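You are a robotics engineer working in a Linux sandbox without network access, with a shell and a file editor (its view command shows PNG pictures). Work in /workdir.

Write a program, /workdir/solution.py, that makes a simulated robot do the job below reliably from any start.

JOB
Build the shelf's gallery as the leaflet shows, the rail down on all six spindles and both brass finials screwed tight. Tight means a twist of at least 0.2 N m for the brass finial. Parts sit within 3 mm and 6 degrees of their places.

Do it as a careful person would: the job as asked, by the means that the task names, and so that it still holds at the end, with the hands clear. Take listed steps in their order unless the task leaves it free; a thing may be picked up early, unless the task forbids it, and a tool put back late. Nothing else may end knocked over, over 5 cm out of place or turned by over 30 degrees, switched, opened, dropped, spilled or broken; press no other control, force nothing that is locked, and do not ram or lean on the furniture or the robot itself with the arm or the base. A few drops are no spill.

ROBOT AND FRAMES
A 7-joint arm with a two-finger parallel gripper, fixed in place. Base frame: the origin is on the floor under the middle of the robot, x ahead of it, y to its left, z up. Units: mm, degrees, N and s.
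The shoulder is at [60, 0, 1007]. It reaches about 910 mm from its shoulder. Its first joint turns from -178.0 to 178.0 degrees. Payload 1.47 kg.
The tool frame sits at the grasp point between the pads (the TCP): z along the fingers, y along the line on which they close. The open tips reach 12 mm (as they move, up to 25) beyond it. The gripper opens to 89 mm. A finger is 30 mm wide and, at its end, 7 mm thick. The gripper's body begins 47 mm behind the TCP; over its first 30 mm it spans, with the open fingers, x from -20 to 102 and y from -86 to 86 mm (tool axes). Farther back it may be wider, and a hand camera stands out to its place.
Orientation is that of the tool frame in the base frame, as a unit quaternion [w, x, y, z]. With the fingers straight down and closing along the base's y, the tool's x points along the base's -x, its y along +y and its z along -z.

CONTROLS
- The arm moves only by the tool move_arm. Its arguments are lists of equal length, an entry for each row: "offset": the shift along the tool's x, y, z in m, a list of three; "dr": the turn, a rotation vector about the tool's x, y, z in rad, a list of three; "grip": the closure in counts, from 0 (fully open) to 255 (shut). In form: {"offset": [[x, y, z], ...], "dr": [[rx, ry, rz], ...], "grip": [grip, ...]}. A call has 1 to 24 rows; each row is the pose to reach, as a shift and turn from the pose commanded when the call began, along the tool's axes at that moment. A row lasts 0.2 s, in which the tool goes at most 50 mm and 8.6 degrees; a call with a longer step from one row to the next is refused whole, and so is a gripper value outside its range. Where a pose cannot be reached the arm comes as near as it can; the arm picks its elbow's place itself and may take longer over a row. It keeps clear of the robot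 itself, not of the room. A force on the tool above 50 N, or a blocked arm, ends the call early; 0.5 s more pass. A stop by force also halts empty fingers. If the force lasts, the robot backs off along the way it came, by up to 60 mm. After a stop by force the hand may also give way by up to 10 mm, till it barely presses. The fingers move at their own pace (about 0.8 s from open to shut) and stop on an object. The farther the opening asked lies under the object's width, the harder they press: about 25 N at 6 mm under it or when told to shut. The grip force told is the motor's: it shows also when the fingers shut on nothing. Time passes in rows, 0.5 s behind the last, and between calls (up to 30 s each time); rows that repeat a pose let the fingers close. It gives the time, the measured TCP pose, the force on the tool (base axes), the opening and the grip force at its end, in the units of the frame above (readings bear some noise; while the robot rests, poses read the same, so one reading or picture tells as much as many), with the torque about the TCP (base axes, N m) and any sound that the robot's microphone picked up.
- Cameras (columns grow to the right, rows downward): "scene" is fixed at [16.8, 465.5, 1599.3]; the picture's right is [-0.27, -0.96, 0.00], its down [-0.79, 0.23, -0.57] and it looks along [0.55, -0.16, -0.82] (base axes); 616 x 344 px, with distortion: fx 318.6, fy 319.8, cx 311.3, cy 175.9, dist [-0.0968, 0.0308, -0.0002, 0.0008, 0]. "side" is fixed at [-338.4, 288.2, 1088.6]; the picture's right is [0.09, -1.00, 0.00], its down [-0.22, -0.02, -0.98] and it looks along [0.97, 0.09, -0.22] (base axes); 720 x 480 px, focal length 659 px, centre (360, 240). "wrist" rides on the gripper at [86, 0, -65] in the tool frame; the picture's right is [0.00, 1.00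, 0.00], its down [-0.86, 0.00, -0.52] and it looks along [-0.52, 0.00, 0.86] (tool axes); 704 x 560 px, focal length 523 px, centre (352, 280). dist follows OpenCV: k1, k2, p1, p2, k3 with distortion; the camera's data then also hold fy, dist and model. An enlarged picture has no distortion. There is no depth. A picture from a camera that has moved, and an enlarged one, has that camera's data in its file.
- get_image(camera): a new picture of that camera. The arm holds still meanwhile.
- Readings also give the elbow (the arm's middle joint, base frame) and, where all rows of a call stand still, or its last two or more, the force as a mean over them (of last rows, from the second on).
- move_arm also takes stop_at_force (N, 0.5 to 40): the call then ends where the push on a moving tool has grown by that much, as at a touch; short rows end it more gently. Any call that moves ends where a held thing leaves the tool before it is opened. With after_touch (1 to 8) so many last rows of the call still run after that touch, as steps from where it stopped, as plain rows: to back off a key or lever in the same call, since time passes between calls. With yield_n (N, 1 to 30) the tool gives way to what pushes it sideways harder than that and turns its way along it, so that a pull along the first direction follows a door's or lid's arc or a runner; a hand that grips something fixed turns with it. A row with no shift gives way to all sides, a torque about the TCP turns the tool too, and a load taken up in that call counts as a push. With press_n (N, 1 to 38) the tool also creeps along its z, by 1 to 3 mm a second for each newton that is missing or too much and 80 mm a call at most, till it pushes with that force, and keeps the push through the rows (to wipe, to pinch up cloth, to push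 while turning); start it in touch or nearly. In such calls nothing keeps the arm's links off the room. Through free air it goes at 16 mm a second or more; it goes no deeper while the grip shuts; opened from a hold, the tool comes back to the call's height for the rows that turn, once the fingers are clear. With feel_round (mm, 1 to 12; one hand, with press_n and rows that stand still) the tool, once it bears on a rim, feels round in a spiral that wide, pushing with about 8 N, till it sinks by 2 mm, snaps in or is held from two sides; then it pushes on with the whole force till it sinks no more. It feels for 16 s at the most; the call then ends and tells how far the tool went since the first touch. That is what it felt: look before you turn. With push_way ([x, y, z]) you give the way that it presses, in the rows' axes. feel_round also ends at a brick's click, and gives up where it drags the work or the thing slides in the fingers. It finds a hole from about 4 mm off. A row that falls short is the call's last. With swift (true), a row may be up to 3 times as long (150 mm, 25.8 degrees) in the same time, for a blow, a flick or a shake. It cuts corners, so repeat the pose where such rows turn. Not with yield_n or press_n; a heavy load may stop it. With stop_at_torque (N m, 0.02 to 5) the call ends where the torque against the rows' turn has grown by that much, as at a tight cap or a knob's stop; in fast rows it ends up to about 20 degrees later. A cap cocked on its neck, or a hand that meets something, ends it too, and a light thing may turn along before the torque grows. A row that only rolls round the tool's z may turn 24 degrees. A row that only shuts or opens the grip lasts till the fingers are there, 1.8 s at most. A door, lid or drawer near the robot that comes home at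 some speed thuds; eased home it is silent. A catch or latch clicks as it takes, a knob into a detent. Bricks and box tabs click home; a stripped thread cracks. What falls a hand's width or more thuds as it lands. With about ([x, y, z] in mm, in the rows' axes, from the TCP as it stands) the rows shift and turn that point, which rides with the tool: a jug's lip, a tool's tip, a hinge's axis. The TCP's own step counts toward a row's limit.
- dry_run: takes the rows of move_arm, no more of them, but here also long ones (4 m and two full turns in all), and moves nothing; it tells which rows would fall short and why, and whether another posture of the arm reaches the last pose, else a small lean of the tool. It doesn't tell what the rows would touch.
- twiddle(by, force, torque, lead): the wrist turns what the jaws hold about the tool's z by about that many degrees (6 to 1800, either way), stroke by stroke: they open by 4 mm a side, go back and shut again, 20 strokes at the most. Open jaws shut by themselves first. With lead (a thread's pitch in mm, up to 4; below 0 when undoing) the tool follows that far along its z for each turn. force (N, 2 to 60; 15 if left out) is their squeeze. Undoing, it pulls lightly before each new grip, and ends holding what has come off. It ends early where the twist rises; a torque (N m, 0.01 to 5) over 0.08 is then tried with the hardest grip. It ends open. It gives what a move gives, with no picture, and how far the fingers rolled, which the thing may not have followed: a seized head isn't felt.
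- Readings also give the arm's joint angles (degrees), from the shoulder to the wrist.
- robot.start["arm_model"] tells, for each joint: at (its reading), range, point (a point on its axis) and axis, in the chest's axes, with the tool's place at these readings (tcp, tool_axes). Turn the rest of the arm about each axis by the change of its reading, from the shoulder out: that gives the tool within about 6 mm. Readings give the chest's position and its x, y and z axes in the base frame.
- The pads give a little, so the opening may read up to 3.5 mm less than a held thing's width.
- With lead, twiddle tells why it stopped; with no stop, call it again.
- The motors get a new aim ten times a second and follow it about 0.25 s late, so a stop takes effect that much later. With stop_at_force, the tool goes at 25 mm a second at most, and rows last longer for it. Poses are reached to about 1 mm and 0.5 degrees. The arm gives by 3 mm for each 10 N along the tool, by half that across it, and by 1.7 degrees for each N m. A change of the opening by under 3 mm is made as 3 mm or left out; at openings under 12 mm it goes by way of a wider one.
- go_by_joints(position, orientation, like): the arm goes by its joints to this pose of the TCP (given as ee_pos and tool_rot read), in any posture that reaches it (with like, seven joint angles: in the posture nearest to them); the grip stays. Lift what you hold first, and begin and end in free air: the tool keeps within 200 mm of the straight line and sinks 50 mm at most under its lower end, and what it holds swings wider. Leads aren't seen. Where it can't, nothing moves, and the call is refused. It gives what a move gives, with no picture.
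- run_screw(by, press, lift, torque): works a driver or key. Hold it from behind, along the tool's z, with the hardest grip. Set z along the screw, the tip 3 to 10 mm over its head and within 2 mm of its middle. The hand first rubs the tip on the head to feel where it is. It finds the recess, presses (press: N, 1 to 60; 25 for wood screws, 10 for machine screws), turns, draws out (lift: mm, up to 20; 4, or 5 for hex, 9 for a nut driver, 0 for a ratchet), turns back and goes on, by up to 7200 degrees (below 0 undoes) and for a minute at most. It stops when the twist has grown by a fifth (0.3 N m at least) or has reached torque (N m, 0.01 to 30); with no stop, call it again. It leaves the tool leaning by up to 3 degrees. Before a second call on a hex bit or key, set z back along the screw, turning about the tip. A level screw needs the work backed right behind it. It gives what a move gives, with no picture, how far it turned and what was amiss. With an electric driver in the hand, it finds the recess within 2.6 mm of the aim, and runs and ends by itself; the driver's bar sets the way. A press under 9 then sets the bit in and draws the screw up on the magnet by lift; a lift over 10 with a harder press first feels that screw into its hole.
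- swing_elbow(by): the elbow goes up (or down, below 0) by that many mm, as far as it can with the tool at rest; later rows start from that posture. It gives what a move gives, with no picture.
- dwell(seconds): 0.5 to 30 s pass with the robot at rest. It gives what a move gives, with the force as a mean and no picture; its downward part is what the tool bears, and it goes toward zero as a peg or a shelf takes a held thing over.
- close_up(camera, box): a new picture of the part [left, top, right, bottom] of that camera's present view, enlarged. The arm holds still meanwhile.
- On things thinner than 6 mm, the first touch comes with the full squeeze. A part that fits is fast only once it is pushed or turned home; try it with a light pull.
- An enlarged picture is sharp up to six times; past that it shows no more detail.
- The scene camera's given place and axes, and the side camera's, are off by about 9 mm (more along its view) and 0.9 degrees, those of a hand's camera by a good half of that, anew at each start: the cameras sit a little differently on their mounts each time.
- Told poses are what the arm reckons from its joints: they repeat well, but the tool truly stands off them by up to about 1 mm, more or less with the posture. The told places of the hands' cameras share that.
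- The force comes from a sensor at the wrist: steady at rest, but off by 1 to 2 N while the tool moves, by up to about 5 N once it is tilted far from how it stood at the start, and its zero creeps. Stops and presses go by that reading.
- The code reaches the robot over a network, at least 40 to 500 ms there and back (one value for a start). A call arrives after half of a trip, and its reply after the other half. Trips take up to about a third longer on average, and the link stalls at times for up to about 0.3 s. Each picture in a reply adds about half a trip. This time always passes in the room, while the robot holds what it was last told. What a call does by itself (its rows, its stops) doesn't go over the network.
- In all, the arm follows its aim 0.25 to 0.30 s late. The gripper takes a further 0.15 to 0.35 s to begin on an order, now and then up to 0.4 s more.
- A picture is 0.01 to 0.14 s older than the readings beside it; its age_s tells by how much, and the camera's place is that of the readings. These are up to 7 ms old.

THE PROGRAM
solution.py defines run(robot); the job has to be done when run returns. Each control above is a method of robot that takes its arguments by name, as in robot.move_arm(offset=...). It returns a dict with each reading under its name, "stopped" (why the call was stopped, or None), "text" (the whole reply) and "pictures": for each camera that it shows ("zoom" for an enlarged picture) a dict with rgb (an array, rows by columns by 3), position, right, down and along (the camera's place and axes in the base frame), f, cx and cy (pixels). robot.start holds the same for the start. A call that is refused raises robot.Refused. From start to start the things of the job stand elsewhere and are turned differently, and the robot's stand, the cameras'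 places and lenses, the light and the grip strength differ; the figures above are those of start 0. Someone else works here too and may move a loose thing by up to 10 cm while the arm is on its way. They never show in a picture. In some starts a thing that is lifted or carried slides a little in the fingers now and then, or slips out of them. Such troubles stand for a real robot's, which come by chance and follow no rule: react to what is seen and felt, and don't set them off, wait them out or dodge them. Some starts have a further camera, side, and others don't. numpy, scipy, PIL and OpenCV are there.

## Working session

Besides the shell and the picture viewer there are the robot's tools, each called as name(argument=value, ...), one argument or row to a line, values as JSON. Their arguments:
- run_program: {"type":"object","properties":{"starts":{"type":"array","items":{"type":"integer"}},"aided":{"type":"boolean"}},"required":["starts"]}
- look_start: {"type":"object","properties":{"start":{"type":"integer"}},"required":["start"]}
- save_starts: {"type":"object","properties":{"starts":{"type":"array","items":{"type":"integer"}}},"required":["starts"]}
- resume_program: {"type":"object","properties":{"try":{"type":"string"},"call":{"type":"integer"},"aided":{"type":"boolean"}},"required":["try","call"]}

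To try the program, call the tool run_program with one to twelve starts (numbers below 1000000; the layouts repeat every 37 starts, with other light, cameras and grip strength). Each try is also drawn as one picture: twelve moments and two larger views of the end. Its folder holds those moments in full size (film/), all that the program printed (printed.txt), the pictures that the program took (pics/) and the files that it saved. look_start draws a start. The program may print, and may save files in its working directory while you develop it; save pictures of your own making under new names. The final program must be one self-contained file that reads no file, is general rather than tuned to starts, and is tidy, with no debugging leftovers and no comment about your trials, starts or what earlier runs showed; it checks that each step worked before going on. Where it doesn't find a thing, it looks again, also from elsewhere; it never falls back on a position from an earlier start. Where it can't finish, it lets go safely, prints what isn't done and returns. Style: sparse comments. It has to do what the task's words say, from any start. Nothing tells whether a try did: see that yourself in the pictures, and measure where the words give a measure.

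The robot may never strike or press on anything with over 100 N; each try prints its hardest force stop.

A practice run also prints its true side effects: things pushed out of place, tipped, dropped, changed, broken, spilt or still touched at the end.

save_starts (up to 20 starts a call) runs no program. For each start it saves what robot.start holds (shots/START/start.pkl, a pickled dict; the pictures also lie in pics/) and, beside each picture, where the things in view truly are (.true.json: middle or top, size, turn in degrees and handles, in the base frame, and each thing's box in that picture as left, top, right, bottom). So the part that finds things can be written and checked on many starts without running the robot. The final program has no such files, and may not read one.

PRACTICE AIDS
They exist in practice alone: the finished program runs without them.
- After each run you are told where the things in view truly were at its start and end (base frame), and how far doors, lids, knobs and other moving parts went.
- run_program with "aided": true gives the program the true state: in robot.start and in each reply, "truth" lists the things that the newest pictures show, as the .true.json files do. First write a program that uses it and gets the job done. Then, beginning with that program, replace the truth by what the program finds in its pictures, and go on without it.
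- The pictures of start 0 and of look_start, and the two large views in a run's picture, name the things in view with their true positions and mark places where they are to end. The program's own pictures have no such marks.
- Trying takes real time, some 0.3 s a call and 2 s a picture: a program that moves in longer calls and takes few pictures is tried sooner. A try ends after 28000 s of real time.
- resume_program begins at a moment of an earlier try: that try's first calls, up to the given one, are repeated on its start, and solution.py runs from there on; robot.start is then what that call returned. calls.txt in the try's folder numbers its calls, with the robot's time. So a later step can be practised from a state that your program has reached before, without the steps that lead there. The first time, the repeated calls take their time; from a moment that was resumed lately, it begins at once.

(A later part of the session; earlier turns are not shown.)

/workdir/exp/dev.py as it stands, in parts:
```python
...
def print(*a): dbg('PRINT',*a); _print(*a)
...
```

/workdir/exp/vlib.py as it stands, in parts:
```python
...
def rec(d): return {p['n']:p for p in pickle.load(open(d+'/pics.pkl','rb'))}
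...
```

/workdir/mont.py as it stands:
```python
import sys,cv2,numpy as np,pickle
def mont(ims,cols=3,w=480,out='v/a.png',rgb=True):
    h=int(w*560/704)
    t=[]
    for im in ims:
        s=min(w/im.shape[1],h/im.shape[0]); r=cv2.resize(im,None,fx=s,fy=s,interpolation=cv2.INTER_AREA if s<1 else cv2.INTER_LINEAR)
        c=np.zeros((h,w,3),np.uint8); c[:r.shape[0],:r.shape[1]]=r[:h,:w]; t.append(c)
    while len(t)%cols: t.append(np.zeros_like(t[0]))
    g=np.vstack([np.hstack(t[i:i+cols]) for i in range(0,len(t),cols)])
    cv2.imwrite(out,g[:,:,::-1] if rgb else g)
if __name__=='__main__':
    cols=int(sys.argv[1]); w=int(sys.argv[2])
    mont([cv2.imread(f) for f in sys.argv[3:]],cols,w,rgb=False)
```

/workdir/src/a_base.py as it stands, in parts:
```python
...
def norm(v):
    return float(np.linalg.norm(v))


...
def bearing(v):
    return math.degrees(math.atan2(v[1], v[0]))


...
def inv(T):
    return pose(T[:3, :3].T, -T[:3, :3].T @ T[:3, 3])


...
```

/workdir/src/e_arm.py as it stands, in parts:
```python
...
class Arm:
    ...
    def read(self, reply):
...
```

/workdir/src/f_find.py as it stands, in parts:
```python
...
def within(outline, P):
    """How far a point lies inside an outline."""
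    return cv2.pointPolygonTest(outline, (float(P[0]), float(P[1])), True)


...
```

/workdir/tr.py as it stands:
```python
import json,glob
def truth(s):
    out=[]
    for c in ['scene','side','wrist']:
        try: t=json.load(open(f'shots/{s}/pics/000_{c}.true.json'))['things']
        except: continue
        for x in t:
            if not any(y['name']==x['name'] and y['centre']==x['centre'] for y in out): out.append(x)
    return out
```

run_program(
  starts=[36,29,73,49,86,145,53,54,55,56,57,58],
  aided=true,
)

```text
start 36: the program ran to its end; ended at 1357 s after 524 calls; force stops 0; side effects: none; picture: runs/041_start36/film.png
truly, at the start (base frame, mm): pine shelf board middle [474.0, 403.0, 791.0], turned -45.0 degrees; white gallery spindle middle [162.0, 594.0, 787.0], turned -45.0 degrees; green gallery spindle middle [212.0, 545.0, 787.0], turned -45.0 degrees; white gallery spindle middle [205.0, 636.0, 787.0], turned -45.0 degrees; gallery post middle [268.0, 641.0, 777.0], turned 68.0 degrees; white gallery spindle middle [615.0, 142.0, 787.0], turned -45.0 degrees; green gallery spindle middle [665.0, 92.0, 787.0], turned -45.0 degrees; white gallery spindle middle [658.0, 184.0, 787.0], turned -45.0 degrees; gallery post middle [779.0, 132.0, 768.0], turned 88.0 degrees; gallery rail middle [369.0, 208.0, 746.0], turned 138.0 degrees; brass finial middle [156.0, 541.0, 761.0], turned 35.0 degrees; brass finial middle [775.0, 195.0, 761.0], turned -21.0 degrees; rail board middle [368.0, 297.0, 748.0], turned -45.0 degrees; spindle board middle [226.0, 608.0, 749.0], turned -45.0 degrees
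truly, at the end (base frame, mm): pine shelf board middle [470.0, 400.0, 791.0], turned -46.0 degrees; white gallery spindle middle [426.0, 394.0, 790.0], turned -76.0 degrees; green gallery spindle middle [391.0, 432.0, 790.0], turned -76.0 degrees; white gallery spindle middle [354.0, 469.0, 790.0], turned -47.0 degrees; gallery post middle [318.0, 506.0, 790.0], turned 51.0 degrees; white gallery spindle middle [463.0, 356.0, 790.0], turned -16.0 degrees; green gallery spindle middle [499.0, 319.0, 790.0], turned -31.0 degrees; white gallery spindle middle [535.0, 282.0, 790.0], turned -46.0 degrees; gallery post middle [571.0, 245.0, 790.0], turned 97.0 degrees; gallery rail middle [445.0, 376.0, 825.0], turned 134.0 degrees; brass finial middle [318.0, 506.0, 847.0], turned -34.0 degrees; brass finial middle [571.0, 245.0, 847.0], turned 20.0 degrees; spindle board middle [226.0, 609.0, 749.0], turned -45.0 degrees; rail board middle [368.0, 297.0, 748.0], turned -45.0 degrees; shelf leaflet middle [678.0, 608.0, 873.0], turned -45.0 degrees
the gallery is built

start 29: the program ran to its end; ended at 1584 s after 663 calls; force stops 0; side effects: none; picture: runs/041_start29/film.png
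truly, at the start (base frame, mm): pine shelf board middle [468.0, 321.0, 791.0], turned -43.0 degrees; white gallery spindle middle [225.0, 558.0, 787.0], turned -43.0 degrees; green gallery spindle middle [276.0, 510.0, 787.0], turned -43.0 degrees; white gallery spindle middle [266.0, 602.0, 787.0], turned -43.0 degrees; gallery post middle [228.0, 512.0, 777.0], turned 52.0 degrees; white gallery spindle middle [615.0, 71.0, 787.0], turned -45.0 degrees; green gallery spindle middle [665.0, 21.0, 787.0], turned -45.0 degrees; white gallery spindle middle [658.0, 113.0, 787.0], turned -45.0 degrees; gallery post middle [749.0, 193.0, 768.0], turned -134.0 degrees; gallery rail middle [378.0, 134.0, 746.0], turned -47.0 degrees; brass finial middle [222.0, 643.0, 752.0], turned 163.0 degrees; brass finial middle [638.0, -53.0, 752.0], turned -104.0 degrees; baluster board middle [679.0, 85.0, 749.0], turned -45.0 degrees; rail board middle [359.0, 234.0, 748.0], turned -47.0 degrees
truly, at the end (base frame, mm): pine shelf board middle [466.0, 318.0, 791.0], turned -43.0 degrees; white gallery spindle middle [348.0, 382.0, 790.0], turned -41.0 degrees; green gallery spindle middle [386.0, 346.0, 790.0], turned -58.0 degrees; white gallery spindle middle [424.0, 310.0, 790.0], turned -71.0 degrees; gallery post middle [310.0, 417.0, 790.0], turned 39.0 degrees; white gallery spindle middle [461.0, 275.0, 790.0], turned -13.0 degrees; green gallery spindle middle [499.0, 239.0, 790.0], turned -13.0 degrees; white gallery spindle middle [537.0, 203.0, 790.0], turned -43.0 degrees; gallery post middle [574.0, 168.0, 790.0], turned -112.0 degrees; gallery rail middle [442.0, 293.0, 825.0], turned -43.0 degrees; brass finial middle [310.0, 418.0, 847.0], turned 46.0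 degrees; brass finial middle [574.0, 167.0, 847.0], turned 3.0 degrees; rail board middle [359.0, 234.0, 748.0], turned -47.0 degrees; spindle board middle [288.0, 574.0, 749.0], turned -43.0 degrees; shelf leaflet middle [698.0, 490.0, 873.0], turned -52.0 degrees
the gallery is built

start 73: the program ran to its end; ended at 890 s after 401 calls; force stops 0; side effects: gallery rail on the floor; picture: runs/041_start73/film.png
truly, at the start (base frame, mm): pine shelf board middle [474.0, 403.0, 791.0], turned -45.0 degrees; white gallery spindle middle [162.0, 594.0, 787.0], turned -45.0 degrees; green gallery spindle middle [212.0, 545.0, 787.0], turned -45.0 degrees; white gallery spindle middle [205.0, 636.0, 787.0], turned -45.0 degrees; gallery post middle [268.0, 641.0, 777.0], turned 68.0 degrees; white gallery spindle middle [615.0, 142.0, 787.0], turned -45.0 degrees; green gallery spindle middle [665.0, 92.0, 787.0], turned -45.0 degrees; white gallery spindle middle [658.0, 184.0, 787.0], turned -45.0 degrees; gallery post middle [779.0, 132.0, 768.0], turned 88.0 degrees; gallery rail middle [369.0, 208.0, 746.0], turned 138.0 degrees; brass finial middle [156.0, 541.0, 761.0], turned 35.0 degrees; brass finial middle [775.0, 195.0, 761.0], turned -21.0 degrees; rail board middle [368.0, 297.0, 748.0], turned -45.0 degrees
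truly, at the end (base frame, mm): pine shelf board middle [474.0, 403.0, 791.0], turned -45.0 degrees; white gallery spindle middle [162.0, 594.0, 787.0], turned -45.0 degrees; green gallery spindle middle [212.0, 545.0, 787.0], turned -45.0 degrees; white gallery spindle middle [205.0, 636.0, 787.0], turned -45.0 degrees; gallery post middle [268.0, 641.0, 777.0], turned 68.0 degrees; white gallery spindle middle [615.0, 142.0, 787.0], turned -45.0 degrees; green gallery spindle middle [665.0, 92.0, 787.0], turned -45.0 degrees; white gallery spindle middle [658.0, 184.0, 787.0], turned -45.0 degrees; gallery post middle [779.0, 132.0, 768.0], turned 88.0 degrees; gallery rail middle [235.0, 146.0, 6.0], turned -47.0 degrees; brass finial middle [156.0, 541.0, 761.0], turned 35.0 degrees; brass finial middle [775.0, 195.0, 761.0], turned -21.0 degrees; shelf leaflet middle [678.0, 608.0, 873.0], turned -45.0 degrees; spindle board middle [226.0, 608.0, 749.0], turned -45.0 degrees; rail board middle [368.0, 298.0, 748.0], turned -45.0 degrees
looking again: the arm was stopped: the held thing left the tool; the commanded pose is now the measured one
looking again: the rail is nowhere to be seen
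looking again: the rail is not where it was
looking again: the faces of the rail do not show
looking again: the rail is nowhere to be seen
looking again: the rail is not where it was
looking again: the rail is not where it was
not done: post 1 is not in its place; white spindle 2 is not in its place; green spindle 3 is not in its place; white spindle 4 is not in its place; white spindle 5 is not in its place; green spindle 6 is not in its place; white spindle 7 is not in its place; post 8 is not in its place; the rail is not down; finial 1 is not tight; finial 2 is not tight

start 49: the program ran to its end; ended at 1399 s after 535 calls; force stops 0; side effects: none; picture: runs/041_start49/film.png
truly, at the start (base frame, mm): pine shelf board middle [530.0, 322.0, 791.0], turned -46.0 degrees; white gallery spindle middle [198.0, 488.0, 787.0], turned -45.0 degrees; green gallery spindle middle [247.0, 439.0, 787.0], turned -45.0 degrees; white gallery spindle middle [240.0, 530.0, 787.0], turned -45.0 degrees; gallery post middle [217.0, 615.0, 751.0], turned -135.0 degrees; white gallery spindle middle [654.0, 31.0, 787.0], turned -43.0 degrees; green gallery spindle middle [705.0, -17.0, 787.0], turned -43.0 degrees; white gallery spindle middle [695.0, 74.0, 787.0], turned -43.0 degrees; gallery post middle [592.0, 51.0, 768.0], turned 154.0 degrees; gallery rail middle [378.0, 150.0, 751.0], turned 136.0 degrees; brass finial middle [357.0, 604.0, 752.0], turned -7.0 degrees; brass finial middle [856.0, 45.0, 752.0], turned -58.0 degrees; spindle board middle [261.0, 502.0, 749.0], turned -45.0 degrees; rail board middle [445.0, 169.0, 748.0], turned -41.0 degrees
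truly, at the end (base frame, mm): pine shelf board middle [529.0, 323.0, 791.0], turned -47.0 degrees; white gallery spindle middle [485.0, 318.0, 790.0], turned -77.0 degrees; green gallery spindle middle [451.0, 356.0, 790.0], turned -62.0 degrees; white gallery spindle middle [415.0, 394.0, 790.0], turned -47.0 degrees; gallery post middle [379.0, 433.0, 790.0], turned 155.0 degrees; white gallery spindle middle [591.0, 204.0, 790.0], turned -32.0 degrees; green gallery spindle middle [556.0, 242.0, 790.0], turned -17.0 degrees; white gallery spindle middle [521.0, 280.0, 790.0], turned -16.0 degrees; gallery post middle [627.0, 166.0, 790.0], turned 171.0 degrees; gallery rail middle [503.0, 299.0, 825.0], turned -47.0 degrees; brass finial middle [379.0, 433.0, 847.0], turned 5.0 degrees; brass finial middle [626.0, 165.0, 847.0], turned -78.0 degrees; spindle board middle [261.0, 502.0, 749.0], turned -45.0 degrees; rail board middle [445.0, 169.0, 748.0], turned -41.0 degrees; shelf leaflet middle [774.0, 439.0, 873.0], turned -41.0 degrees
looking again: the post does not stand in its place
looking again: the finial is not tight
the gallery is built

start 86: the program ran to its end; ended at 1251 s after 459 calls; force stops 0; side effects: none; picture: runs/041_start86/film.png
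truly, at the start (base frame, mm): pine shelf board middle [530.0, 322.0, 791.0], turned -46.0 degrees; white gallery spindle middle [198.0, 488.0, 787.0], turned -45.0 degrees; green gallery spindle middle [247.0, 439.0, 787.0], turned -45.0 degrees; white gallery spindle middle [240.0, 530.0, 787.0], turned -45.0 degrees; gallery post middle [217.0, 615.0, 751.0], turned -135.0 degrees; white gallery spindle middle [654.0, 31.0, 787.0], turned -43.0 degrees; green gallery spindle middle [705.0, -17.0, 787.0], turned -43.0 degrees; white gallery spindle middle [695.0, 74.0, 787.0], turned -43.0 degrees; gallery post middle [592.0, 51.0, 768.0], turned 154.0 degrees; gallery rail middle [378.0, 150.0, 751.0], turned 136.0 degrees; brass finial middle [357.0, 604.0, 752.0], turned -7.0 degrees; brass finial middle [856.0, 45.0, 752.0], turned -58.0 degrees; rail board middle [445.0, 169.0, 748.0], turned -41.0 degrees; baluster board middle [717.0, 47.0, 749.0], turned -43.0 degrees
truly, at the end (base frame, mm): pine shelf board middle [527.0, 319.0, 791.0], turned -47.0 degrees; white gallery spindle middle [485.0, 314.0, 790.0], turned -78.0 degrees; green gallery spindle middle [449.0, 353.0, 790.0], turned -62.0 degrees; white gallery spindle middle [414.0, 391.0, 790.0], turned -48.0 degrees; gallery post middle [379.0, 429.0, 790.0], turned 155.0 degrees; white gallery spindle middle [519.0, 277.0, 790.0], turned -17.0 degrees; green gallery spindle middle [555.0, 238.0, 790.0], turned -17.0 degrees; white gallery spindle middle [590.0, 199.0, 790.0], turned -33.0 degrees; gallery post middle [624.0, 161.0, 790.0], turned 169.0 degrees; gallery rail middle [501.0, 295.0, 825.0], turned -48.0 degrees; brass finial middle [378.0, 429.0, 847.0], turned 25.0 degrees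; brass finial middle [625.0, 161.0, 847.0], turned 39.0 degrees; rail board middle [445.0, 169.0, 748.0], turned -41.0 degrees; shelf leaflet middle [774.0, 439.0, 873.0], turned -41.0 degrees; baluster board middle [717.0, 47.0, 749.0], turned -43.0 degrees
looking again: a white spindle is missing
the gallery is built

start 145: the program ran to its end; ended at 1212 s after 426 calls; force stops 0; side effects: none; picture: runs/041_start145/film.png
truly, at the start (base frame, mm): pine shelf board middle [471.0, 455.0, 791.0], turned -44.0 degrees; white gallery spindle middle [127.0, 598.0, 787.0], turned -38.0 degrees; green gallery spindle middle [183.0, 555.0, 787.0], turned -38.0 degrees; white gallery spindle middle [164.0, 646.0, 787.0], turned -38.0 degrees; gallery post middle [163.0, 745.0, 768.0], turned -146.0 degrees; white gallery spindle middle [695.0, 233.0, 787.0], turned -52.0 degrees; green gallery spindle middle [738.0, 178.0, 787.0], turned -52.0 degrees; white gallery spindle middle [742.0, 270.0, 787.0], turned -52.0 degrees; gallery post middle [782.0, 197.0, 777.0], turned -4.0 degrees; gallery rail middle [413.0, 255.0, 761.0], turned 117.0 degrees; brass finial middle [290.0, 651.0, 761.0], turned -93.0 degrees; brass finial middle [654.0, 181.0, 752.0], turned -6.0 degrees; rail board middle [378.0, 279.0, 748.0], turned -46.0 degrees; spindle board middle [189.0, 620.0, 749.0], turned -38.0 degrees
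truly, at the end (base frame, mm): pine shelf board middle [469.0, 453.0, 791.0], turned -45.0 degrees; white gallery spindle middle [426.0, 446.0, 790.0], turned -86.0 degrees; green gallery spindle middle [389.0, 483.0, 790.0], turned -49.0 degrees; white gallery spindle middle [352.0, 519.0, 790.0], turned -37.0 degrees; gallery post middle [316.0, 557.0, 790.0], turned -161.0 degrees; white gallery spindle middle [536.0, 336.0, 790.0], turned -39.0 degrees; green gallery spindle middle [500.0, 373.0, 790.0], turned -23.0 degrees; white gallery spindle middle [463.0, 410.0, 790.0], turned -23.0 degrees; gallery post middle [573.0, 300.0, 790.0], turned 8.0 degrees; gallery rail middle [444.0, 428.0, 825.0], turned 135.0 degrees; brass finial middle [315.0, 557.0, 847.0], turned 49.0 degrees; brass finial middle [573.0, 300.0, 847.0], turned 13.0 degrees; rail board middle [378.0, 279.0, 748.0], turned -46.0 degrees; baluster board middle [760.0, 239.0, 749.0], turned -52.0 degrees; shelf leaflet middle [562.0, 699.0, 873.0], turned -31.0 degrees
looking again: the white spindle is not where it was
the gallery is built

start 53: the program ran to its end; ended at 1051 s after 373 calls; force stops 0; side effects: none; picture: runs/041_start53/film.png
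truly, at the start (base frame, mm): pine shelf board middle [442.0, 378.0, 791.0], turned -42.0 degrees; white gallery spindle middle [127.0, 559.0, 787.0], turned -45.0 degrees; green gallery spindle middle [177.0, 509.0, 787.0], turned -45.0 degrees; white gallery spindle middle [169.0, 601.0, 787.0], turned -45.0 degrees; gallery post middle [156.0, 675.0, 768.0], turned 12.0 degrees; white gallery spindle middle [611.0, 134.0, 787.0], turned -66.0 degrees; green gallery spindle middle [640.0, 70.0, 787.0], turned -66.0 degrees; white gallery spindle middle [666.0, 158.0, 787.0], turned -66.0 degrees; gallery post middle [733.0, 85.0, 777.0], turned -66.0 degrees; gallery rail middle [284.0, 311.0, 763.0], turned 129.0 degrees; brass finial middle [214.0, 594.0, 761.0], turned -41.0 degrees; brass finial middle [585.0, -10.0, 752.0], turned 165.0 degrees; rail board middle [306.0, 263.0, 748.0], turned -53.0 degrees; baluster board middle [676.0, 124.0, 749.0], turned -66.0 degrees; shelf leaflet middle [667.0, 489.0, 873.0], turned -49.0 degrees
truly, at the end (base frame, mm): pine shelf board middle [441.0, 376.0, 791.0], turned -42.0 degrees; white gallery spindle middle [398.0, 368.0, 790.0], turned -87.0 degrees; green gallery spindle middle [360.0, 403.0, 790.0], turned -72.0 degrees; white gallery spindle middle [321.0, 438.0, 790.0], turned -43.0 degrees; gallery post middle [283.0, 473.0, 790.0], turned -5.0 degrees; white gallery spindle middle [513.0, 263.0, 790.0], turned -61.0 degrees; green gallery spindle middle [475.0, 298.0, 790.0], turned -35.0 degrees; white gallery spindle middle [437.0, 333.0, 790.0], turned -32.0 degrees; gallery post middle [552.0, 228.0, 790.0], turned -35.0 degrees; gallery rail middle [417.0, 351.0, 825.0], turned 138.0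 degrees; brass finial middle [283.0, 473.0, 847.0], turned -20.0 degrees; brass finial middle [552.0, 228.0, 847.0], turned -68.0 degrees; baluster board middle [676.0, 125.0, 749.0], turned -66.0 degrees; shelf leaflet middle [667.0, 489.0, 873.0], turned -49.0 degrees; rail board middle [306.0, 263.0, 748.0], turned -53.0 degrees
the gallery is built

start 54: the program ran to its end; ended at 1608 s after 687 calls; force stops 0; side effects: none; picture: runs/041_start54/film.png
truly, at the start (base frame, mm): pine shelf board middle [537.0, 465.0, 791.0], turned -53.0 degrees; white gallery spindle middle [174.0, 586.0, 787.0], turned -45.0 degrees; green gallery spindle middle [224.0, 537.0, 787.0], turned -45.0 degrees; white gallery spindle middle [216.0, 629.0, 787.0], turned -45.0 degrees; gallery post middle [194.0, 716.0, 768.0], turned 86.0 degrees; white gallery spindle middle [668.0, 188.0, 787.0], turned -64.0 degrees; green gallery spindle middle [698.0, 125.0, 787.0], turned -64.0 degrees; white gallery spindle middle [722.0, 214.0, 787.0], turned -64.0 degrees; gallery post middle [652.0, 119.0, 777.0], turned -141.0 degrees; gallery rail middle [390.0, 321.0, 763.0], turned -50.0 degrees; brass finial middle [233.0, 749.0, 752.0], turned -61.0 degrees; brass finial middle [836.0, 176.0, 761.0], turned -160.0 degrees; baluster board middle [733.0, 180.0, 749.0], turned -64.0 degrees
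truly, at the end (base frame, mm): pine shelf board middle [537.0, 465.0, 791.0], turned -53.0 degrees; white gallery spindle middle [493.0, 464.0, 790.0], turned -67.0 degrees; green gallery spindle middle [462.0, 506.0, 790.0], turned -67.0 degrees; white gallery spindle middle [431.0, 547.0, 790.0], turned -53.0 degrees; gallery post middle [399.0, 589.0, 790.0], turned 64.0 degrees; white gallery spindle middle [588.0, 339.0, 790.0], turned -71.0 degrees; green gallery spindle middle [557.0, 382.0, 790.0], turned -41.0 degrees; white gallery spindle middle [525.0, 422.0, 790.0], turned -41.0 degrees; gallery post middle [619.0, 298.0, 790.0], turned -136.0 degrees; gallery rail middle [379.0, 312.0, 763.0], turned -50.0 degrees; brass finial middle [230.0, 746.0, 752.0], turned -111.0 degrees; brass finial middle [838.0, 172.0, 761.0], turned -77.0 degrees; rail board middle [389.0, 320.0, 748.0], turned -50.0 degrees; spindle board middle [237.0, 601.0, 749.0], turned -45.0 degrees
looking again: the arm was stopped: the held thing left the tool; the commanded pose is now the measured one
looking again: the arm was stopped: the held thing left the tool; the commanded pose is now the measured one
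looking again: the fingers did not close on it
looking again: the fingers did not close on it
looking again: the fingers did not close on it
looking again: the fingers did not close on it
looking again: the fingers did not close on it
not done: the rail is not down; finial 1 is not tight; finial 2 is not tight

start 55: the program ran to its end; ended at 1123 s after 382 calls; force stops 0; side effects: none; picture: runs/041_start55/film.png
truly, at the start (base frame, mm): pine shelf board middle [552.0, 387.0, 791.0], turned -47.0 degrees; white gallery spindle middle [221.0, 607.0, 787.0], turned -45.0 degrees; green gallery spindle middle [270.0, 557.0, 787.0], turned -45.0 degrees; white gallery spindle middle [263.0, 649.0, 787.0], turned -45.0 degrees; gallery post middle [361.0, 681.0, 777.0], turned 133.0 degrees; white gallery spindle middle [713.0, 140.0, 787.0], turned -41.0 degrees; green gallery spindle middle [766.0, 94.0, 787.0], turned -41.0 degrees; white gallery spindle middle [752.0, 186.0, 787.0], turned -41.0 degrees; gallery post middle [791.0, 255.0, 777.0], turned -117.0 degrees; gallery rail middle [489.0, 285.0, 763.0], turned -49.0 degrees; brass finial middle [207.0, 511.0, 752.0], turned 179.0 degrees; brass finial middle [663.0, 57.0, 752.0], turned 179.0 degrees; rail board middle [437.0, 328.0, 748.0], turned -47.0 degrees
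truly, at the end (base frame, mm): pine shelf board middle [551.0, 379.0, 791.0], turned -47.0 degrees; white gallery spindle middle [509.0, 374.0, 790.0], turned -77.0 degrees; green gallery spindle middle [473.0, 412.0, 790.0], turned -63.0 degrees; white gallery spindle middle [437.0, 450.0, 790.0], turned -81.0 degrees; gallery post middle [403.0, 488.0, 790.0], turned 126.0 degrees; white gallery spindle middle [613.0, 260.0, 790.0], turned -25.0 degrees; green gallery spindle middle [578.0, 297.0, 790.0], turned -28.0 degrees; white gallery spindle middle [543.0, 336.0, 790.0], turned -12.0 degrees; gallery post middle [649.0, 221.0, 790.0], turned -104.0 degrees; gallery rail middle [526.0, 355.0, 825.0], turned -47.0 degrees; brass finial middle [402.0, 489.0, 847.0], turned 58.0 degrees; brass finial middle [649.0, 221.0, 847.0], turned -40.0 degrees; spindle board middle [284.0, 621.0, 749.0], turned -45.0 degrees; rail board middle [437.0, 328.0, 748.0], turned -47.0 degrees; shelf leaflet middle [618.0, 653.0, 873.0], turned -34.0 degrees
the gallery is built

start 56: the program ran to its end; ended at 1114 s after 448 calls; force stops 0; side effects: none; picture: runs/041_start56/film.png
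truly, at the start (base frame, mm): pine shelf board middle [442.0, 373.0, 791.0], turned -44.0 degrees; white gallery spindle middle [161.0, 643.0, 787.0], turned -47.0 degrees; green gallery spindle middle [210.0, 592.0, 787.0], turned -47.0 degrees; white gallery spindle middle [205.0, 684.0, 787.0], turned -47.0 degrees; gallery post middle [154.0, 592.0, 777.0], turned 115.0 degrees; white gallery spindle middle [572.0, 89.0, 787.0], turned -41.0 degrees; green gallery spindle middle [625.0, 43.0, 787.0], turned -41.0 degrees; white gallery spindle middle [612.0, 134.0, 787.0], turned -41.0 degrees; gallery post middle [677.0, 150.0, 777.0], turned -47.0 degrees; gallery rail middle [399.0, 261.0, 746.0], turned -50.0 degrees; brass finial middle [216.0, 521.0, 754.0], turned -35.0 degrees; brass finial middle [766.0, 188.0, 752.0], turned -67.0 degrees; rail board middle [326.0, 275.0, 748.0], turned -50.0 degrees; baluster board middle [635.0, 107.0, 749.0], turned -41.0 degrees; shelf leaflet middle [625.0, 545.0, 873.0], turned -60.0 degrees
truly, at the end (base frame, mm): pine shelf board middle [447.0, 365.0, 791.0], turned -45.0 degrees; white gallery spindle middle [330.0, 431.0, 790.0], turned -46.0 degrees; green gallery spindle middle [368.0, 395.0, 790.0], turned -90.0 degrees; white gallery spindle middle [404.0, 358.0, 790.0], turned -76.0 degrees; gallery post middle [293.0, 467.0, 790.0], turned 100.0 degrees; white gallery spindle middle [441.0, 322.0, 790.0], turned -7.0 degrees; green gallery spindle middle [479.0, 285.0, 790.0], turned -14.0 degrees; white gallery spindle middle [516.0, 249.0, 790.0], turned -40.0 degrees; gallery post middle [553.0, 212.0, 790.0], turned -37.0 degrees; gallery rail middle [422.0, 340.0, 825.0], turned -44.0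 degrees; brass finial middle [293.0, 468.0, 847.0], turned 86.0 degrees; brass finial middle [552.0, 212.0, 847.0], turned -39.0 degrees; spindle board middle [225.0, 655.0, 749.0], turned -47.0 degrees; rail board middle [326.0, 275.0, 748.0], turned -50.0 degrees; shelf leaflet middle [625.0, 545.0, 873.0], turned -60.0 degrees
the gallery is built

start 57: the program ran to its end; ended at 1111 s after 361 calls; force stops 0; side effects: none; picture: runs/041_start57/film.png
truly, at the start (base frame, mm): pine shelf board middle [474.0, 458.0, 791.0], turned -40.0 degrees; white gallery spindle middle [125.0, 696.0, 787.0], turned -79.0 degrees; green gallery spindle middle [139.0, 627.0, 787.0], turned -79.0 degrees; white gallery spindle middle [184.0, 708.0, 787.0], turned -79.0 degrees; gallery post middle [257.0, 690.0, 777.0], turned 25.0 degrees; white gallery spindle middle [607.0, 156.0, 787.0], turned -62.0 degrees; green gallery spindle middle [641.0, 95.0, 787.0], turned -62.0 degrees; white gallery spindle middle [660.0, 185.0, 787.0], turned -62.0 degrees; gallery post middle [668.0, 135.0, 777.0], turned 14.0 degrees; gallery rail middle [354.0, 341.0, 760.0], turned -59.0 degrees; brass finial middle [205.0, 634.0, 761.0], turned 173.0 degrees; brass finial middle [529.0, 36.0, 752.0], turned 24.0 degrees; spindle board middle [186.0, 673.0, 749.0], turned -79.0 degrees; rail board middle [313.0, 351.0, 748.0], turned -45.0 degrees
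truly, at the end (base frame, mm): pine shelf board middle [474.0, 454.0, 791.0], turned -40.0 degrees; white gallery spindle middle [432.0, 444.0, 790.0], turned -118.0 degrees; green gallery spindle middle [392.0, 476.0, 790.0], turned -117.0 degrees; white gallery spindle middle [351.0, 509.0, 790.0], turned -89.0 degrees; gallery post middle [312.0, 543.0, 790.0], turned 15.0 degrees; white gallery spindle middle [552.0, 344.0, 790.0], turned -56.0 degrees; green gallery spindle middle [511.0, 377.0, 790.0], turned -41.0 degrees; white gallery spindle middle [472.0, 410.0, 790.0], turned -26.0 degrees; gallery post middle [591.0, 310.0, 790.0], turned 33.0 degrees; gallery rail middle [451.0, 427.0, 825.0], turned -40.0 degrees; brass finial middle [311.0, 543.0, 847.0], turned 53.0 degrees; brass finial middle [591.0, 310.0, 847.0], turned 15.0 degrees; baluster board middle [672.0, 152.0, 749.0], turned -62.0 degrees; shelf leaflet middle [616.0, 649.0, 873.0], turned -57.0 degrees; rail board middle [313.0, 351.0, 748.0], turned -45.0 degrees
the gallery is built

start 58: the program ran to its end; ended at 1064 s after 385 calls; force stops 0; side effects: none; picture: runs/041_start58/film.png
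truly, at the start (base frame, mm): pine shelf board middle [490.0, 364.0, 791.0], turned -46.0 degrees; white gallery spindle middle [162.0, 523.0, 787.0], turned -45.0 degrees; green gallery spindle middle [212.0, 474.0, 787.0], turned -45.0 degrees; white gallery spindle middle [205.0, 566.0, 787.0], turned -45.0 degrees; gallery post middle [85.0, 484.0, 768.0], turned -170.0 degrees; white gallery spindle middle [615.0, 71.0, 787.0], turned -45.0 degrees; green gallery spindle middle [665.0, 22.0, 787.0], turned -45.0 degrees; white gallery spindle middle [658.0, 114.0, 787.0], turned -45.0 degrees; gallery post middle [823.0, 92.0, 768.0], turned 70.0 degrees; gallery rail middle [437.0, 156.0, 763.0], turned 137.0 degrees; brass finial middle [335.0, 597.0, 754.0], turned -23.0 degrees; brass finial middle [746.0, -14.0, 752.0], turned 150.0 degrees; rail board middle [392.0, 184.0, 748.0], turned -51.0 degrees; spindle board middle [226.0, 537.0, 749.0], turned -45.0 degrees
truly, at the end (base frame, mm): pine shelf board middle [487.0, 358.0, 791.0], turned -46.0 degrees; white gallery spindle middle [443.0, 353.0, 790.0], turned -77.0 degrees; green gallery spindle middle [408.0, 390.0, 790.0], turned -77.0 degrees; white gallery spindle middle [371.0, 428.0, 790.0], turned -47.0 degrees; gallery post middle [336.0, 466.0, 790.0], turned 160.0 degrees; white gallery spindle middle [552.0, 240.0, 790.0], turned -31.0 degrees; green gallery spindle middle [515.0, 278.0, 790.0], turned -16.0 degrees; white gallery spindle middle [479.0, 315.0, 790.0], turned -16.0 degrees; gallery post middle [588.0, 203.0, 790.0], turned 96.0 degrees; gallery rail middle [462.0, 333.0, 825.0], turned 134.0 degrees; brass finial middle [336.0, 465.0, 847.0], turned 78.0 degrees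; brass finial middle [587.0, 202.0, 847.0], turned -167.0 degrees; shelf leaflet middle [648.0, 495.0, 873.0], turned -48.0 degrees; rail board middle [392.0, 184.0, 748.0], turned -51.0 degrees; baluster board middle [679.0, 85.0, 749.0], turned -45.0 degrees
the gallery is built
```

```bash
cd /workdir && ./sm 041 | grep == | cut -c1-120; for s in 36 29 49 86; do echo $s $(grep -c "> lay_rail" runs/041_start$s/log.txt); done; W=170 ./lg 041_start73 | sed -n '2,32p' | grep -v "audit\|REFUSED"; W=170 ./lg 041_start54 | grep -n "PRINT" | head -3
```

```text
== 041_start145 END calls 419 pics 112 real 1763 cpu 173 rods:3 press:6 feel:0 restage:3 astray:0 high:147
== 041_start29 END calls 663 pics 191 real 2137 cpu 312 rods:1 press:4 feel:0 restage:2 astray:0 high:199
== 041_start36 END calls 524 pics 148 real 1886 cpu 201 rods:1 press:7 feel:0 restage:3 astray:0 high:290
== 041_start49 END calls 535 pics 157 real 2144 cpu 209 rods:1 press:11 feel:4 restage:2 astray:0 high:290
== 041_start53 END calls 370 pics 95 real 1415 cpu 105 rods:1 press:6 feel:0 restage:2 astray:0 high:129
== 041_start54 END calls 687 pics 255 real 1669 cpu 374 rods:0 press:0 feel:0 restage:0 astray:0 high:129
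== 041_start55 END calls 381 pics 96 real 1454 cpu 93 rods:1 press:6 feel:1 restage:2 astray:1 high:149
== 041_start56 END calls 442 pics 120 real 1669 cpu 158 rods:1 press:3 feel:1 restage:4 astray:0 high:124
== 041_start57 END calls 361 pics 96 real 1598 cpu 107 rods:2 press:7 feel:0 restage:2 astray:0 high:145
== 041_start58 END calls 385 pics 102 real 1585 cpu 104 rods:1 press:3 feel:1 restage:3 astray:0 high:133
== 041_start73 END calls 401 pics 180 real 1646 cpu 510 rods:0 press:0 feel:0 restage:0 astray:0 high:290
== 041_start86 END calls 458 pics 125 real 1747 cpu 148 rods:3 press:12 feel:3 restage:2 astray:0 high:200
36 3
29 6
49 1
86 1
< fit_rail (T[369.1 208.7 750.9] z[-0.01  0.02 -1.  ] 0.87)  23s
< take_stock None table 739.8 rail T[369.1 208.7 750.9] z[-0.01  0.02 -1.  ] boards 3 leaflet True parts green spindle@[211.1 545.6 788.6]/2 green spindle@[664.5  93.2 78
> survey
< track_shelf True share 0.80 d [ 5.1   0.24 -0.49] r [ 0.    0.   -0.08] [33, 35, 37] 4s
< fit_rail (T[368.7 208.5 745.7] z[0.02 0.03 1.  ] 0.92)  7s
< take_stock None table 739.8 rail T[368.7 208.5 745.7] z[0.02 0.03 1.  ] boards 3 leaflet True parts green spindle@[211.6 545.5 787.5]/0 green spindle@[664.5  92.7 787
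> handle_rail
< fit_rail (T[368.4 208.5 745.8] z[ 0. -0.  1.] 0.93)  13s
< inspect_rail None T[368.4 208.5 745.8] z[-0.  0. -1.] 132s
< rail_grasp (inf None)  
< rail_grasp (303.47 G(psi-180 lean0 x55 z21 open36.00000000004084 w22))  23s
#68 2  p [411.   62.7 886. ] F [0.1 0.2 0.1] w 36.0 
hover fit share 1.00 d [-0.    0.56 -0.14] r [ 0.02 -0.03  0.01] [71]
#72 1  p [327.9 245.  821.8] F [-0.1  0.3  0.2] w 36.0 
#73 16 {'sf': 4.0} p [328.1 245.8 766.6] F [0.2 0.1 0.1] w 36.0 
#74 2  p [328.  245.7 766.6] F [0.2 0.2 0. ] w 22.0 
#75 8  p [328.3 245.4 821.5] F [-0.1 -0.4 -1.1] w 22.0 
> lay_rail list152
route [53, 290, 289, 37] turn 139
< measure_hold False rail hold [54.91 -0.64 20.61] pitch -0.1 
#80 1  p [421.4 325.8 812.6] F [-0.1  0.3 -0.9] w 22.0 
#81 14 {'sf': 2.5} p [421.2 325.9 785. ] F [0.1 0.4 0.1] w 22.0 stopped in row 10: TOUCH
< land 1.12  25s
#82 2  p [421.2 325.9 785. ] F [-0.1  0.4 -0.3] w 25.5 
#83 2  p [422.9 323.9 786.5] F [-0.2  0.2 -0.5] w 25.5 
#84 8 {'sf': 6} p [430.8 315.1 787. ] F [ 0.   0.2 -0.3] w 25.5 
#85 2  p [430.7 315.3 786.9] F [ 0.   0.3 -0.4] w 28.4 
#86 4  p [463.9 281.6 813.8] F [-0.7  0.5 -0.5] w 28.4 
> survey
< track_shelf True share 0.76 d [ 4.78  0.26 -1.15] r [ 0.    0.   -0.01] [89, 91, 93] 
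176:PRINT looking again: the arm was stopped: the held thing left the tool; the commanded pose is now the measured one
210:PRINT looking again: the arm was stopped: the held thing left the tool; the commanded pose is now the measured one
258:PRINT looking again: the fingers did not close on it
```

```bash
cd /workdir && W=170 ./lg 041_start54 | grep -v "take_stock\|audit\|put_away\|survey\|REFUSED\|track_shelf\|^! " | awk '/handle_rail/{c++} c>=2' | head -75
```

```text
> handle_rail
< fit_rail (T[389.2 320.3 762.9] z[-0.01 -0.    1.  ] 0.90)  26s
< inspect_rail None T[389.2 320.3 762.9] z[-0.01 -0.    1.  ] 39s
< rail_grasp (38.21 G(psi0 lean1 x0 z18 open36.0 w22))  
#256 2  p [221.8 371.2 910.9] F [ 0.   0.2 -0.3] w 35.7 
hover fit share 1.00 d [ 0.   -0.29  0.12] r [-0.    0.01 -0.01] [259]
#260 1  p [389.  320.1 836. ] F [-0.1  0.   0.2] w 35.7 
#261 16 {'sf': 4.0} p [389.4 320.6 780.6] F [-0.2  0.1  0.1] w 35.7 
#262 2  p [389.3 320.6 780.6] F [-0.3 -0.5  1.1] w 22.1 
#263 8  p [389.3 320.7 836.1] F [ 0.   0.3 -0.6] w 22.1 
> mount_rail
route [70, 70, 129, 115, 115] turn 49
#264 go_by_joints   p [471.  403.  896.6] F [0.  0.  0.1] w 0.0 the held thing left the tool; the commanded pose is now the measured one
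#265 dwell  {'seconds': 0.5} p [470.8 402.8 896.4] F [-0.1 -0.2 -0.2] w 0.0 
PRINT looking again: the arm was stopped: the held thing left the tool; the commanded pose is now the measured one
#266 2  p [470.8 402.8 896.4] F [-0.1 -0.2  0.1] w 28.9 
#267 13 {'sf': 8} p [466.3 399.3 951.6] F [-0.2  0.1  0.1] w 28.9 
< fit_rail (T[444.3 377.7 747.4] z[0.02 0.02 1.  ] 0.86)  5s
< fit_rail (T[444.3 377.7 747.2] z[-0.04 -0.03 -1.  ] 0.85)  6s
> handle_rail
< fit_rail (T[444.3 377.8 746.1] z[-0.01 -0.01 -1.  ] 0.89)  12s
< inspect_rail None T[444.3 377.8 746.1] z[-0.01 -0.01 -1.  ] 23s
< rail_grasp (inf None)  
< rail_grasp (650.39 G(psi-180 lean1 x0 z21 open36.00000000004084 w22))  8s
#326 2  p [273.  422.  894.8] F [-0.1  0.1  0.2] w 36.0 
hover fit share 1.00 d [ 0.    0.17 -0.51] r [-0.03 -0.03  0.06] [329]
#330 1  p [444.9 378.5 821.9] F [-0.1  0.   0.1] w 36.0 
#331 16 {'sf': 4.0} p [444.7 378.  766.9] F [-0.2  0.1  0.2] w 36.0 
#332 2  p [444.8 378.  767.2] F [-0.2  0.   0.4] w 22.1 
#333 8  p [444.7 378.3 822. ] F [-0.2  0.  -0.6] w 22.1 
> lay_rail list32
route [55, 55, 54, 46] turn 20
#335 go_by_joints   p [389.4 320.3 813.5] F [-0.4 -0.1  0.3] w 0.0 the held thing left the tool; the commanded pose is now the measured one
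#336 dwell  {'seconds': 0.5} p [389.4 320.3 813.6] F [-0.3 -0.2  0.4] w 0.0 
PRINT looking again: the arm was stopped: the held thing left the tool; the commanded pose is now the measured one
#337 2  p [389.4 320.3 813.6] F [-0.3 -0.1  0.4] w 28.9 
#338 13 {'sf': 8} p [389.7 319.9 868.6] F [-0.3  0.1 -0.1] w 28.9 
< fit_rail (T[389.4 319.6 763.6] z[0. 0. 1.] 0.99)  5s
> handle_rail
< fit_rail (T[389.  319.9 763.1] z[0.01 0.01 1.  ] 0.91)  9s
< inspect_rail None T[389.  319.9 763.1] z[-0.01 -0.01 -1.  ] 21s
< rail_grasp (inf None)  
< rail_grasp (660.07 G(psi-180 lean1 x-55 z18 open36.00000000004084 w22))  9s
#374 2  p [408.4 148.7 911.1] F [-0.2  0.2  0. ] w 36.0 
hover fit share 1.00 d [-0.    0.04 -0.46] r [-0.03  0.03  0.04] [377]
#378 1  p [354.8 362.7 835.6] F [0.  0.1 0.1] w 36.0 
#379 16 {'sf': 4.0} p [353.9 361.9 781.1] F [-0.2  0.   0.1] w 36.0 
#380 2  p [353.7 361.8 781.1] F [-0.5  0.   0.3] w 22.1 
#381 8  p [354.3 361.9 836.3] F [-0.1  0.2 -0.4] w 22.1 
> lay_rail list32
< measure_hold False rail hold [-54.75   0.35  17.71] pitch -0.0 
#384 1  p [354.7 360.5 809.7] F [-0.3  0.  -0.6] w 22.1 
#385 14 {'sf': 2.5} p [354.8 361.  781.2] F [-0.1  0.2  0.3] w 22.1 stopped in row 11: TOUCH
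< land -0.65  8s
#386 2  p [354.7 360.9 781.2] F [-0.2  0.1  0.3] w 29.2 
#387 4  p [354.6 360.9 836.7] F [-0.2  0.5  0. ] w 29.2 
< fit_rail (T[389.8 318.1 763.5] z[0.01 0.   1.  ] 0.94)  3s
> handle_rail
< fit_rail (T[389.5 318.2 763.1] z[ 0.  0. -1.] 0.89)  13s
< inspect_rail None T[389.5 318.2 763.1] z[ 0.  0. -1.] 27s
< rail_grasp (inf None)  
< rail_grasp (585.40 G(psi0 lean46 x0 z28 open30.633901554484513 w25))  20s
#425 2  p [420.5 138.3 911.3] F [-0.4  0.3  0.5] w 29.2 
hover fit share 1.00 d [ 0.   -0.71  0.22] r [0.3  0.01 0.04] [428]
#429 1  p [435.5 357.9 822.1] F [-0.1 -0.1 -0.3] w 29.2 
#430 17 {'sf': 4.0} p [404.7 332.1 783.5] F [-0.1 -0.1 -0.3] w 29.2 
#431 2  p [405.2 331.5 783.5] F [ 0.   0.1 -0.2] w 0.0 
#432 2  p [405.3 331.6 783.5] F [-0.1  0.1 -0.1] w 30.9 
PRINT looking again: the fingers did not close on it
#433 13 {'sf': 8} p [434.5 357.8 821.7] F [-0.1 -0.2 -0.2] w 30.9 
< fit_rail (T[379.6 309.6 763.4] z[0. 0. 1.] 0.88)  3s
> handle_rail
< fit_rail (T[379.3 309.6 763. ] z[0.01 0.   1.  ] 0.89)  4s
< inspect_rail None T[379.3 309.6 763. ] z[-0.01 -0.   -1.  ] 16s
< rail_grasp (inf None)  
```

```bash
cd /workdir && W=150 ./lg 040_start32 | grep -A16 "rail_grasp (35" | grep -v REFUSED; W=150 ./lg 041_start73 | grep -B14 -m1 PRINT | grep -v "REFUSED\|^! "; echo; for f in runs/0[34]*/log.txt runs/02[5-9]*/log.txt; do awk -v f=$f '/> (seat_next|cap_next|handle_rail|restage)/{ctx=$2} /< inspect /{p=$3 $4} /route/{r=$0} /PRINT.*(left the tool|slipped out)/{print f,ctx,substr(p,1,8),r}' $f; done | sed 's/  */ /g;s/runs.//;s/.log.txt//'
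```

```text
< rail_grasp (162.77 G(psi146 lean1 x0 z22 open27.000000000103682 w13))  
#118 2  p [491.8 526.2 914.1] F [0.5 0.1 0.1] w 28.4 
hover fit share 1.00 d [-0.    0.18  0.16] r [-0.03 -0.19  0.  ] [121]
#122 1  p [451.1 373.6 850.8] F [0.2 0.3 0.1] w 28.4 
#123 17 {'sf': 4.0} p [452.  373.6 794.5] F [0.2 0.5 0.3] w 28.4 
#124 2  p [452.  373.6 794.6] F [0.  0.4 0.3] w 12.8 
#125 8  p [451.4 373.5 849.6] F [-0.3  0.3 -0.4] w 12.8 
> lay_rail list28
route [76, 199, 162, 199, 44] turn 90
#129 go_by_joints   p [378.9 309.9 842.2] F [-0.3 -0.2 -2.8] w 0.0 the held thing left the tool; the commanded pose is now the measured one
#130 dwell  {'seconds': 0.5} p [380.  311.1 845.8] F [ 0.2  0.5 -0.3] w 0.0 
PRINT looking again: the arm was stopped: the held thing left the tool; the commanded pose is now the measured one

034_start128 seat_next whitespi route [66, 119, 119, 43] turn 23
034_start50 restage finial@[ route [53, 53, 54, 29] turn 111
035_start31 restage finial@[ route [70, 99, 115, 115] turn 39
035_start32 handle_rail post@[61 route [55, 85, 115, 115] turn 40
041_start54 handle_rail post@[19 route [70, 70, 129, 115, 115] turn 49
041_start54 handle_rail post@[19 route [55, 55, 54, 46] turn 20
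041_start73 handle_rail route [76, 199, 162, 199, 44] turn 90
025_start1 seat_next whitespi 
025_start12 restage finial@[ 
025_start7 restage finial@[ 
025_start7 restage finial@[ 
027_start1 route [66, 79, 296, 79, 43] turn 24
029_start50 seat_next greenspi route [56, 99, 99, 38] turn 149
029_start50 seat_next post@[54 route [56, 69, 123, 123] turn 12
```

```bash
cd /workdir && W=150 ./lg 040_start32 | grep -A16 -m1 "rail_grasp ([0-9]" | grep -v REFUSED; cat > /tmp/edge.py <<'E'
exec(open('exp/vlib.py').read())
seen={}
for d in sorted(glob.glob('runs/03[345]_start*')+glob.glob('runs/041_*')+glob.glob('runs/03[0-2]_start*')+glob.glob('runs/029_*')):
    s=int(d.split('start')[1])%37
    try: R=rec(d)
    except Exception: continue
    ps=[p for p in R.values() if p['top'] is not None and p['rail'] is not None and p['boards']]
    if not ps: continue
    p=ps[0]; S=p['shelf']; b=[T for r,T in p['boards'] if r]
    if not b: continue
    b=b[0]; rel=inv(S)@b; sign=np.sign(S[:3,1]@S[:3,3])
    L=p['leaflet']
    seen[s]='%2d shelf-edge %3.0f board-edge %3.0f board in row frame x %4.0f y %4.0f yaw %3.0f free-side-out %d r %3.0f leaflet y %3.0f rail-edge %3.0f'%(s,within(p['top'],S[:3,3]),within(p['top'],b[:3,3]),rel[0,3],rel[1,3],(bearing(rel[:3,0])+90)%180-90,sign,norm(b[:2,3]-[60,0]),abs((inv(S)@L)[1,3]) if L is not None else 0,within(p['top'],p['rail'][:3,3]))
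for s in sorted(seen): print(seen[s])
E
python3 /tmp/edge.py
```

```text
 0 shelf-edge 220 board-edge  90 board in row frame x   46 y -131 yaw  -0 free-side-out 1 r 496 leaflet y 158 rail-edge 139
 2 shelf-edge 201 board-edge 103 board in row frame x  -17 y  -98 yaw  -2 free-side-out 1 r 395 leaflet y 188 rail-edge 115
 3 shelf-edge 182 board-edge  71 board in row frame x   14 y -111 yaw  -5 free-side-out 1 r 328 leaflet y 239 rail-edge  72
 4 shelf-edge 221 board-edge  87 board in row frame x    7 y -134 yaw  -1 free-side-out 1 r 440 leaflet y 189 rail-edge 143
 5 shelf-edge 213 board-edge  94 board in row frame x   15 y -118 yaw   3 free-side-out 1 r 386 leaflet y 161 rail-edge  80
 6 shelf-edge 213 board-edge  82 board in row frame x  -25 y -129 yaw -11 free-side-out 1 r 373 leaflet y 214 rail-edge  42
 8 shelf-edge 223 board-edge  67 board in row frame x    9 y -155 yaw  -1 free-side-out 1 r 454 leaflet y 213 rail-edge  67
 9 shelf-edge 177 board-edge  61 board in row frame x  -21 y -115 yaw  -1 free-side-out 1 r 314 leaflet y 247 rail-edge  61
10 shelf-edge 210 board-edge  81 board in row frame x  -16 y -128 yaw  -8 free-side-out 1 r 376 leaflet y 201 rail-edge  33
11 shelf-edge 274 board-edge  90 board in row frame x   36 y  183 yaw   6 free-side-out -1 r 425 leaflet y 149 rail-edge  57
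12 shelf-edge 237 board-edge 103 board in row frame x   51 y -133 yaw   6 free-side-out 1 r 421 leaflet y 196 rail-edge  43
13 shelf-edge 176 board-edge  70 board in row frame x   11 y -106 yaw   1 free-side-out 1 r 410 leaflet y 269 rail-edge  70
14 shelf-edge 236 board-edge 114 board in row frame x   30 y -124 yaw  -2 free-side-out 1 r 473 leaflet y 199 rail-edge  99
15 shelf-edge 204 board-edge  89 board in row frame x   11 y -117 yaw  -1 free-side-out 1 r 397 leaflet y 168 rail-edge  89
16 shelf-edge 215 board-edge  71 board in row frame x  -23 y -143 yaw -10 free-side-out 1 r 360 leaflet y 173 rail-edge  90
17 shelf-edge 245 board-edge  73 board in row frame x   26 y -170 yaw   3 free-side-out 1 r 459 leaflet y 210 rail-edge  73
18 shelf-edge 198 board-edge 109 board in row frame x  -33 y  -90 yaw   1 free-side-out 1 r 499 leaflet y 173 rail-edge 116
19 shelf-edge 210 board-edge  93 board in row frame x  -17 y -117 yaw  -6 free-side-out 1 r 381 leaflet y 194 rail-edge 134
20 shelf-edge 242 board-edge  86 board in row frame x  -55 y -151 yaw  -5 free-side-out 1 r 432 leaflet y 182 rail-edge 108
21 shelf-edge 237 board-edge  76 board in row frame x   62 y -160 yaw  -5 free-side-out 1 r 379 leaflet y 145 rail-edge  89
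22 shelf-edge 225 board-edge 106 board in row frame x   23 y -118 yaw  10 free-side-out 1 r 396 leaflet y 196 rail-edge  98
25 shelf-edge 212 board-edge  73 board in row frame x   -2 y -139 yaw   9 free-side-out 1 r 311 leaflet y 166 rail-edge  73
26 shelf-edge 245 board-edge  88 board in row frame x   56 y -157 yaw  -4 free-side-out 1 r 391 leaflet y 184 rail-edge  63
27 shelf-edge 193 board-edge  87 board in row frame x   18 y -105 yaw   2 free-side-out 1 r 376 leaflet y 264 rail-edge  96
28 shelf-edge 203 board-edge  73 board in row frame x    2 y -131 yaw -10 free-side-out 1 r 409 leaflet y 208 rail-edge  73
29 shelf-edge 194 board-edge  90 board in row frame x  -22 y -103 yaw  -4 free-side-out 1 r 380 leaflet y 220 rail-edge  34
31 shelf-edge 234 board-edge  99 board in row frame x   45 y -134 yaw   5 free-side-out 1 r 508 leaflet y 200 rail-edge  47
32 shelf-edge 203 board-edge  74 board in row frame x   -7 y -128 yaw  -7 free-side-out 1 r 316 leaflet y 260 rail-edge  55
33 shelf-edge 234 board-edge  68 board in row frame x   40 y -161 yaw  15 free-side-out 1 r 372 leaflet y 172 rail-edge  68
34 shelf-edge 238 board-edge  82 board in row frame x   57 y -156 yaw  -2 free-side-out 1 r 422 leaflet y 175 rail-edge  90
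35 shelf-edge 220 board-edge  96 board in row frame x   44 y -125 yaw   6 free-side-out 1 r 395 leaflet y 245 rail-edge  96
36 shelf-edge 203 board-edge  87 board in row frame x   -1 y -117 yaw  -0 free-side-out 1 r 426 leaflet y 228 rail-edge  27
```

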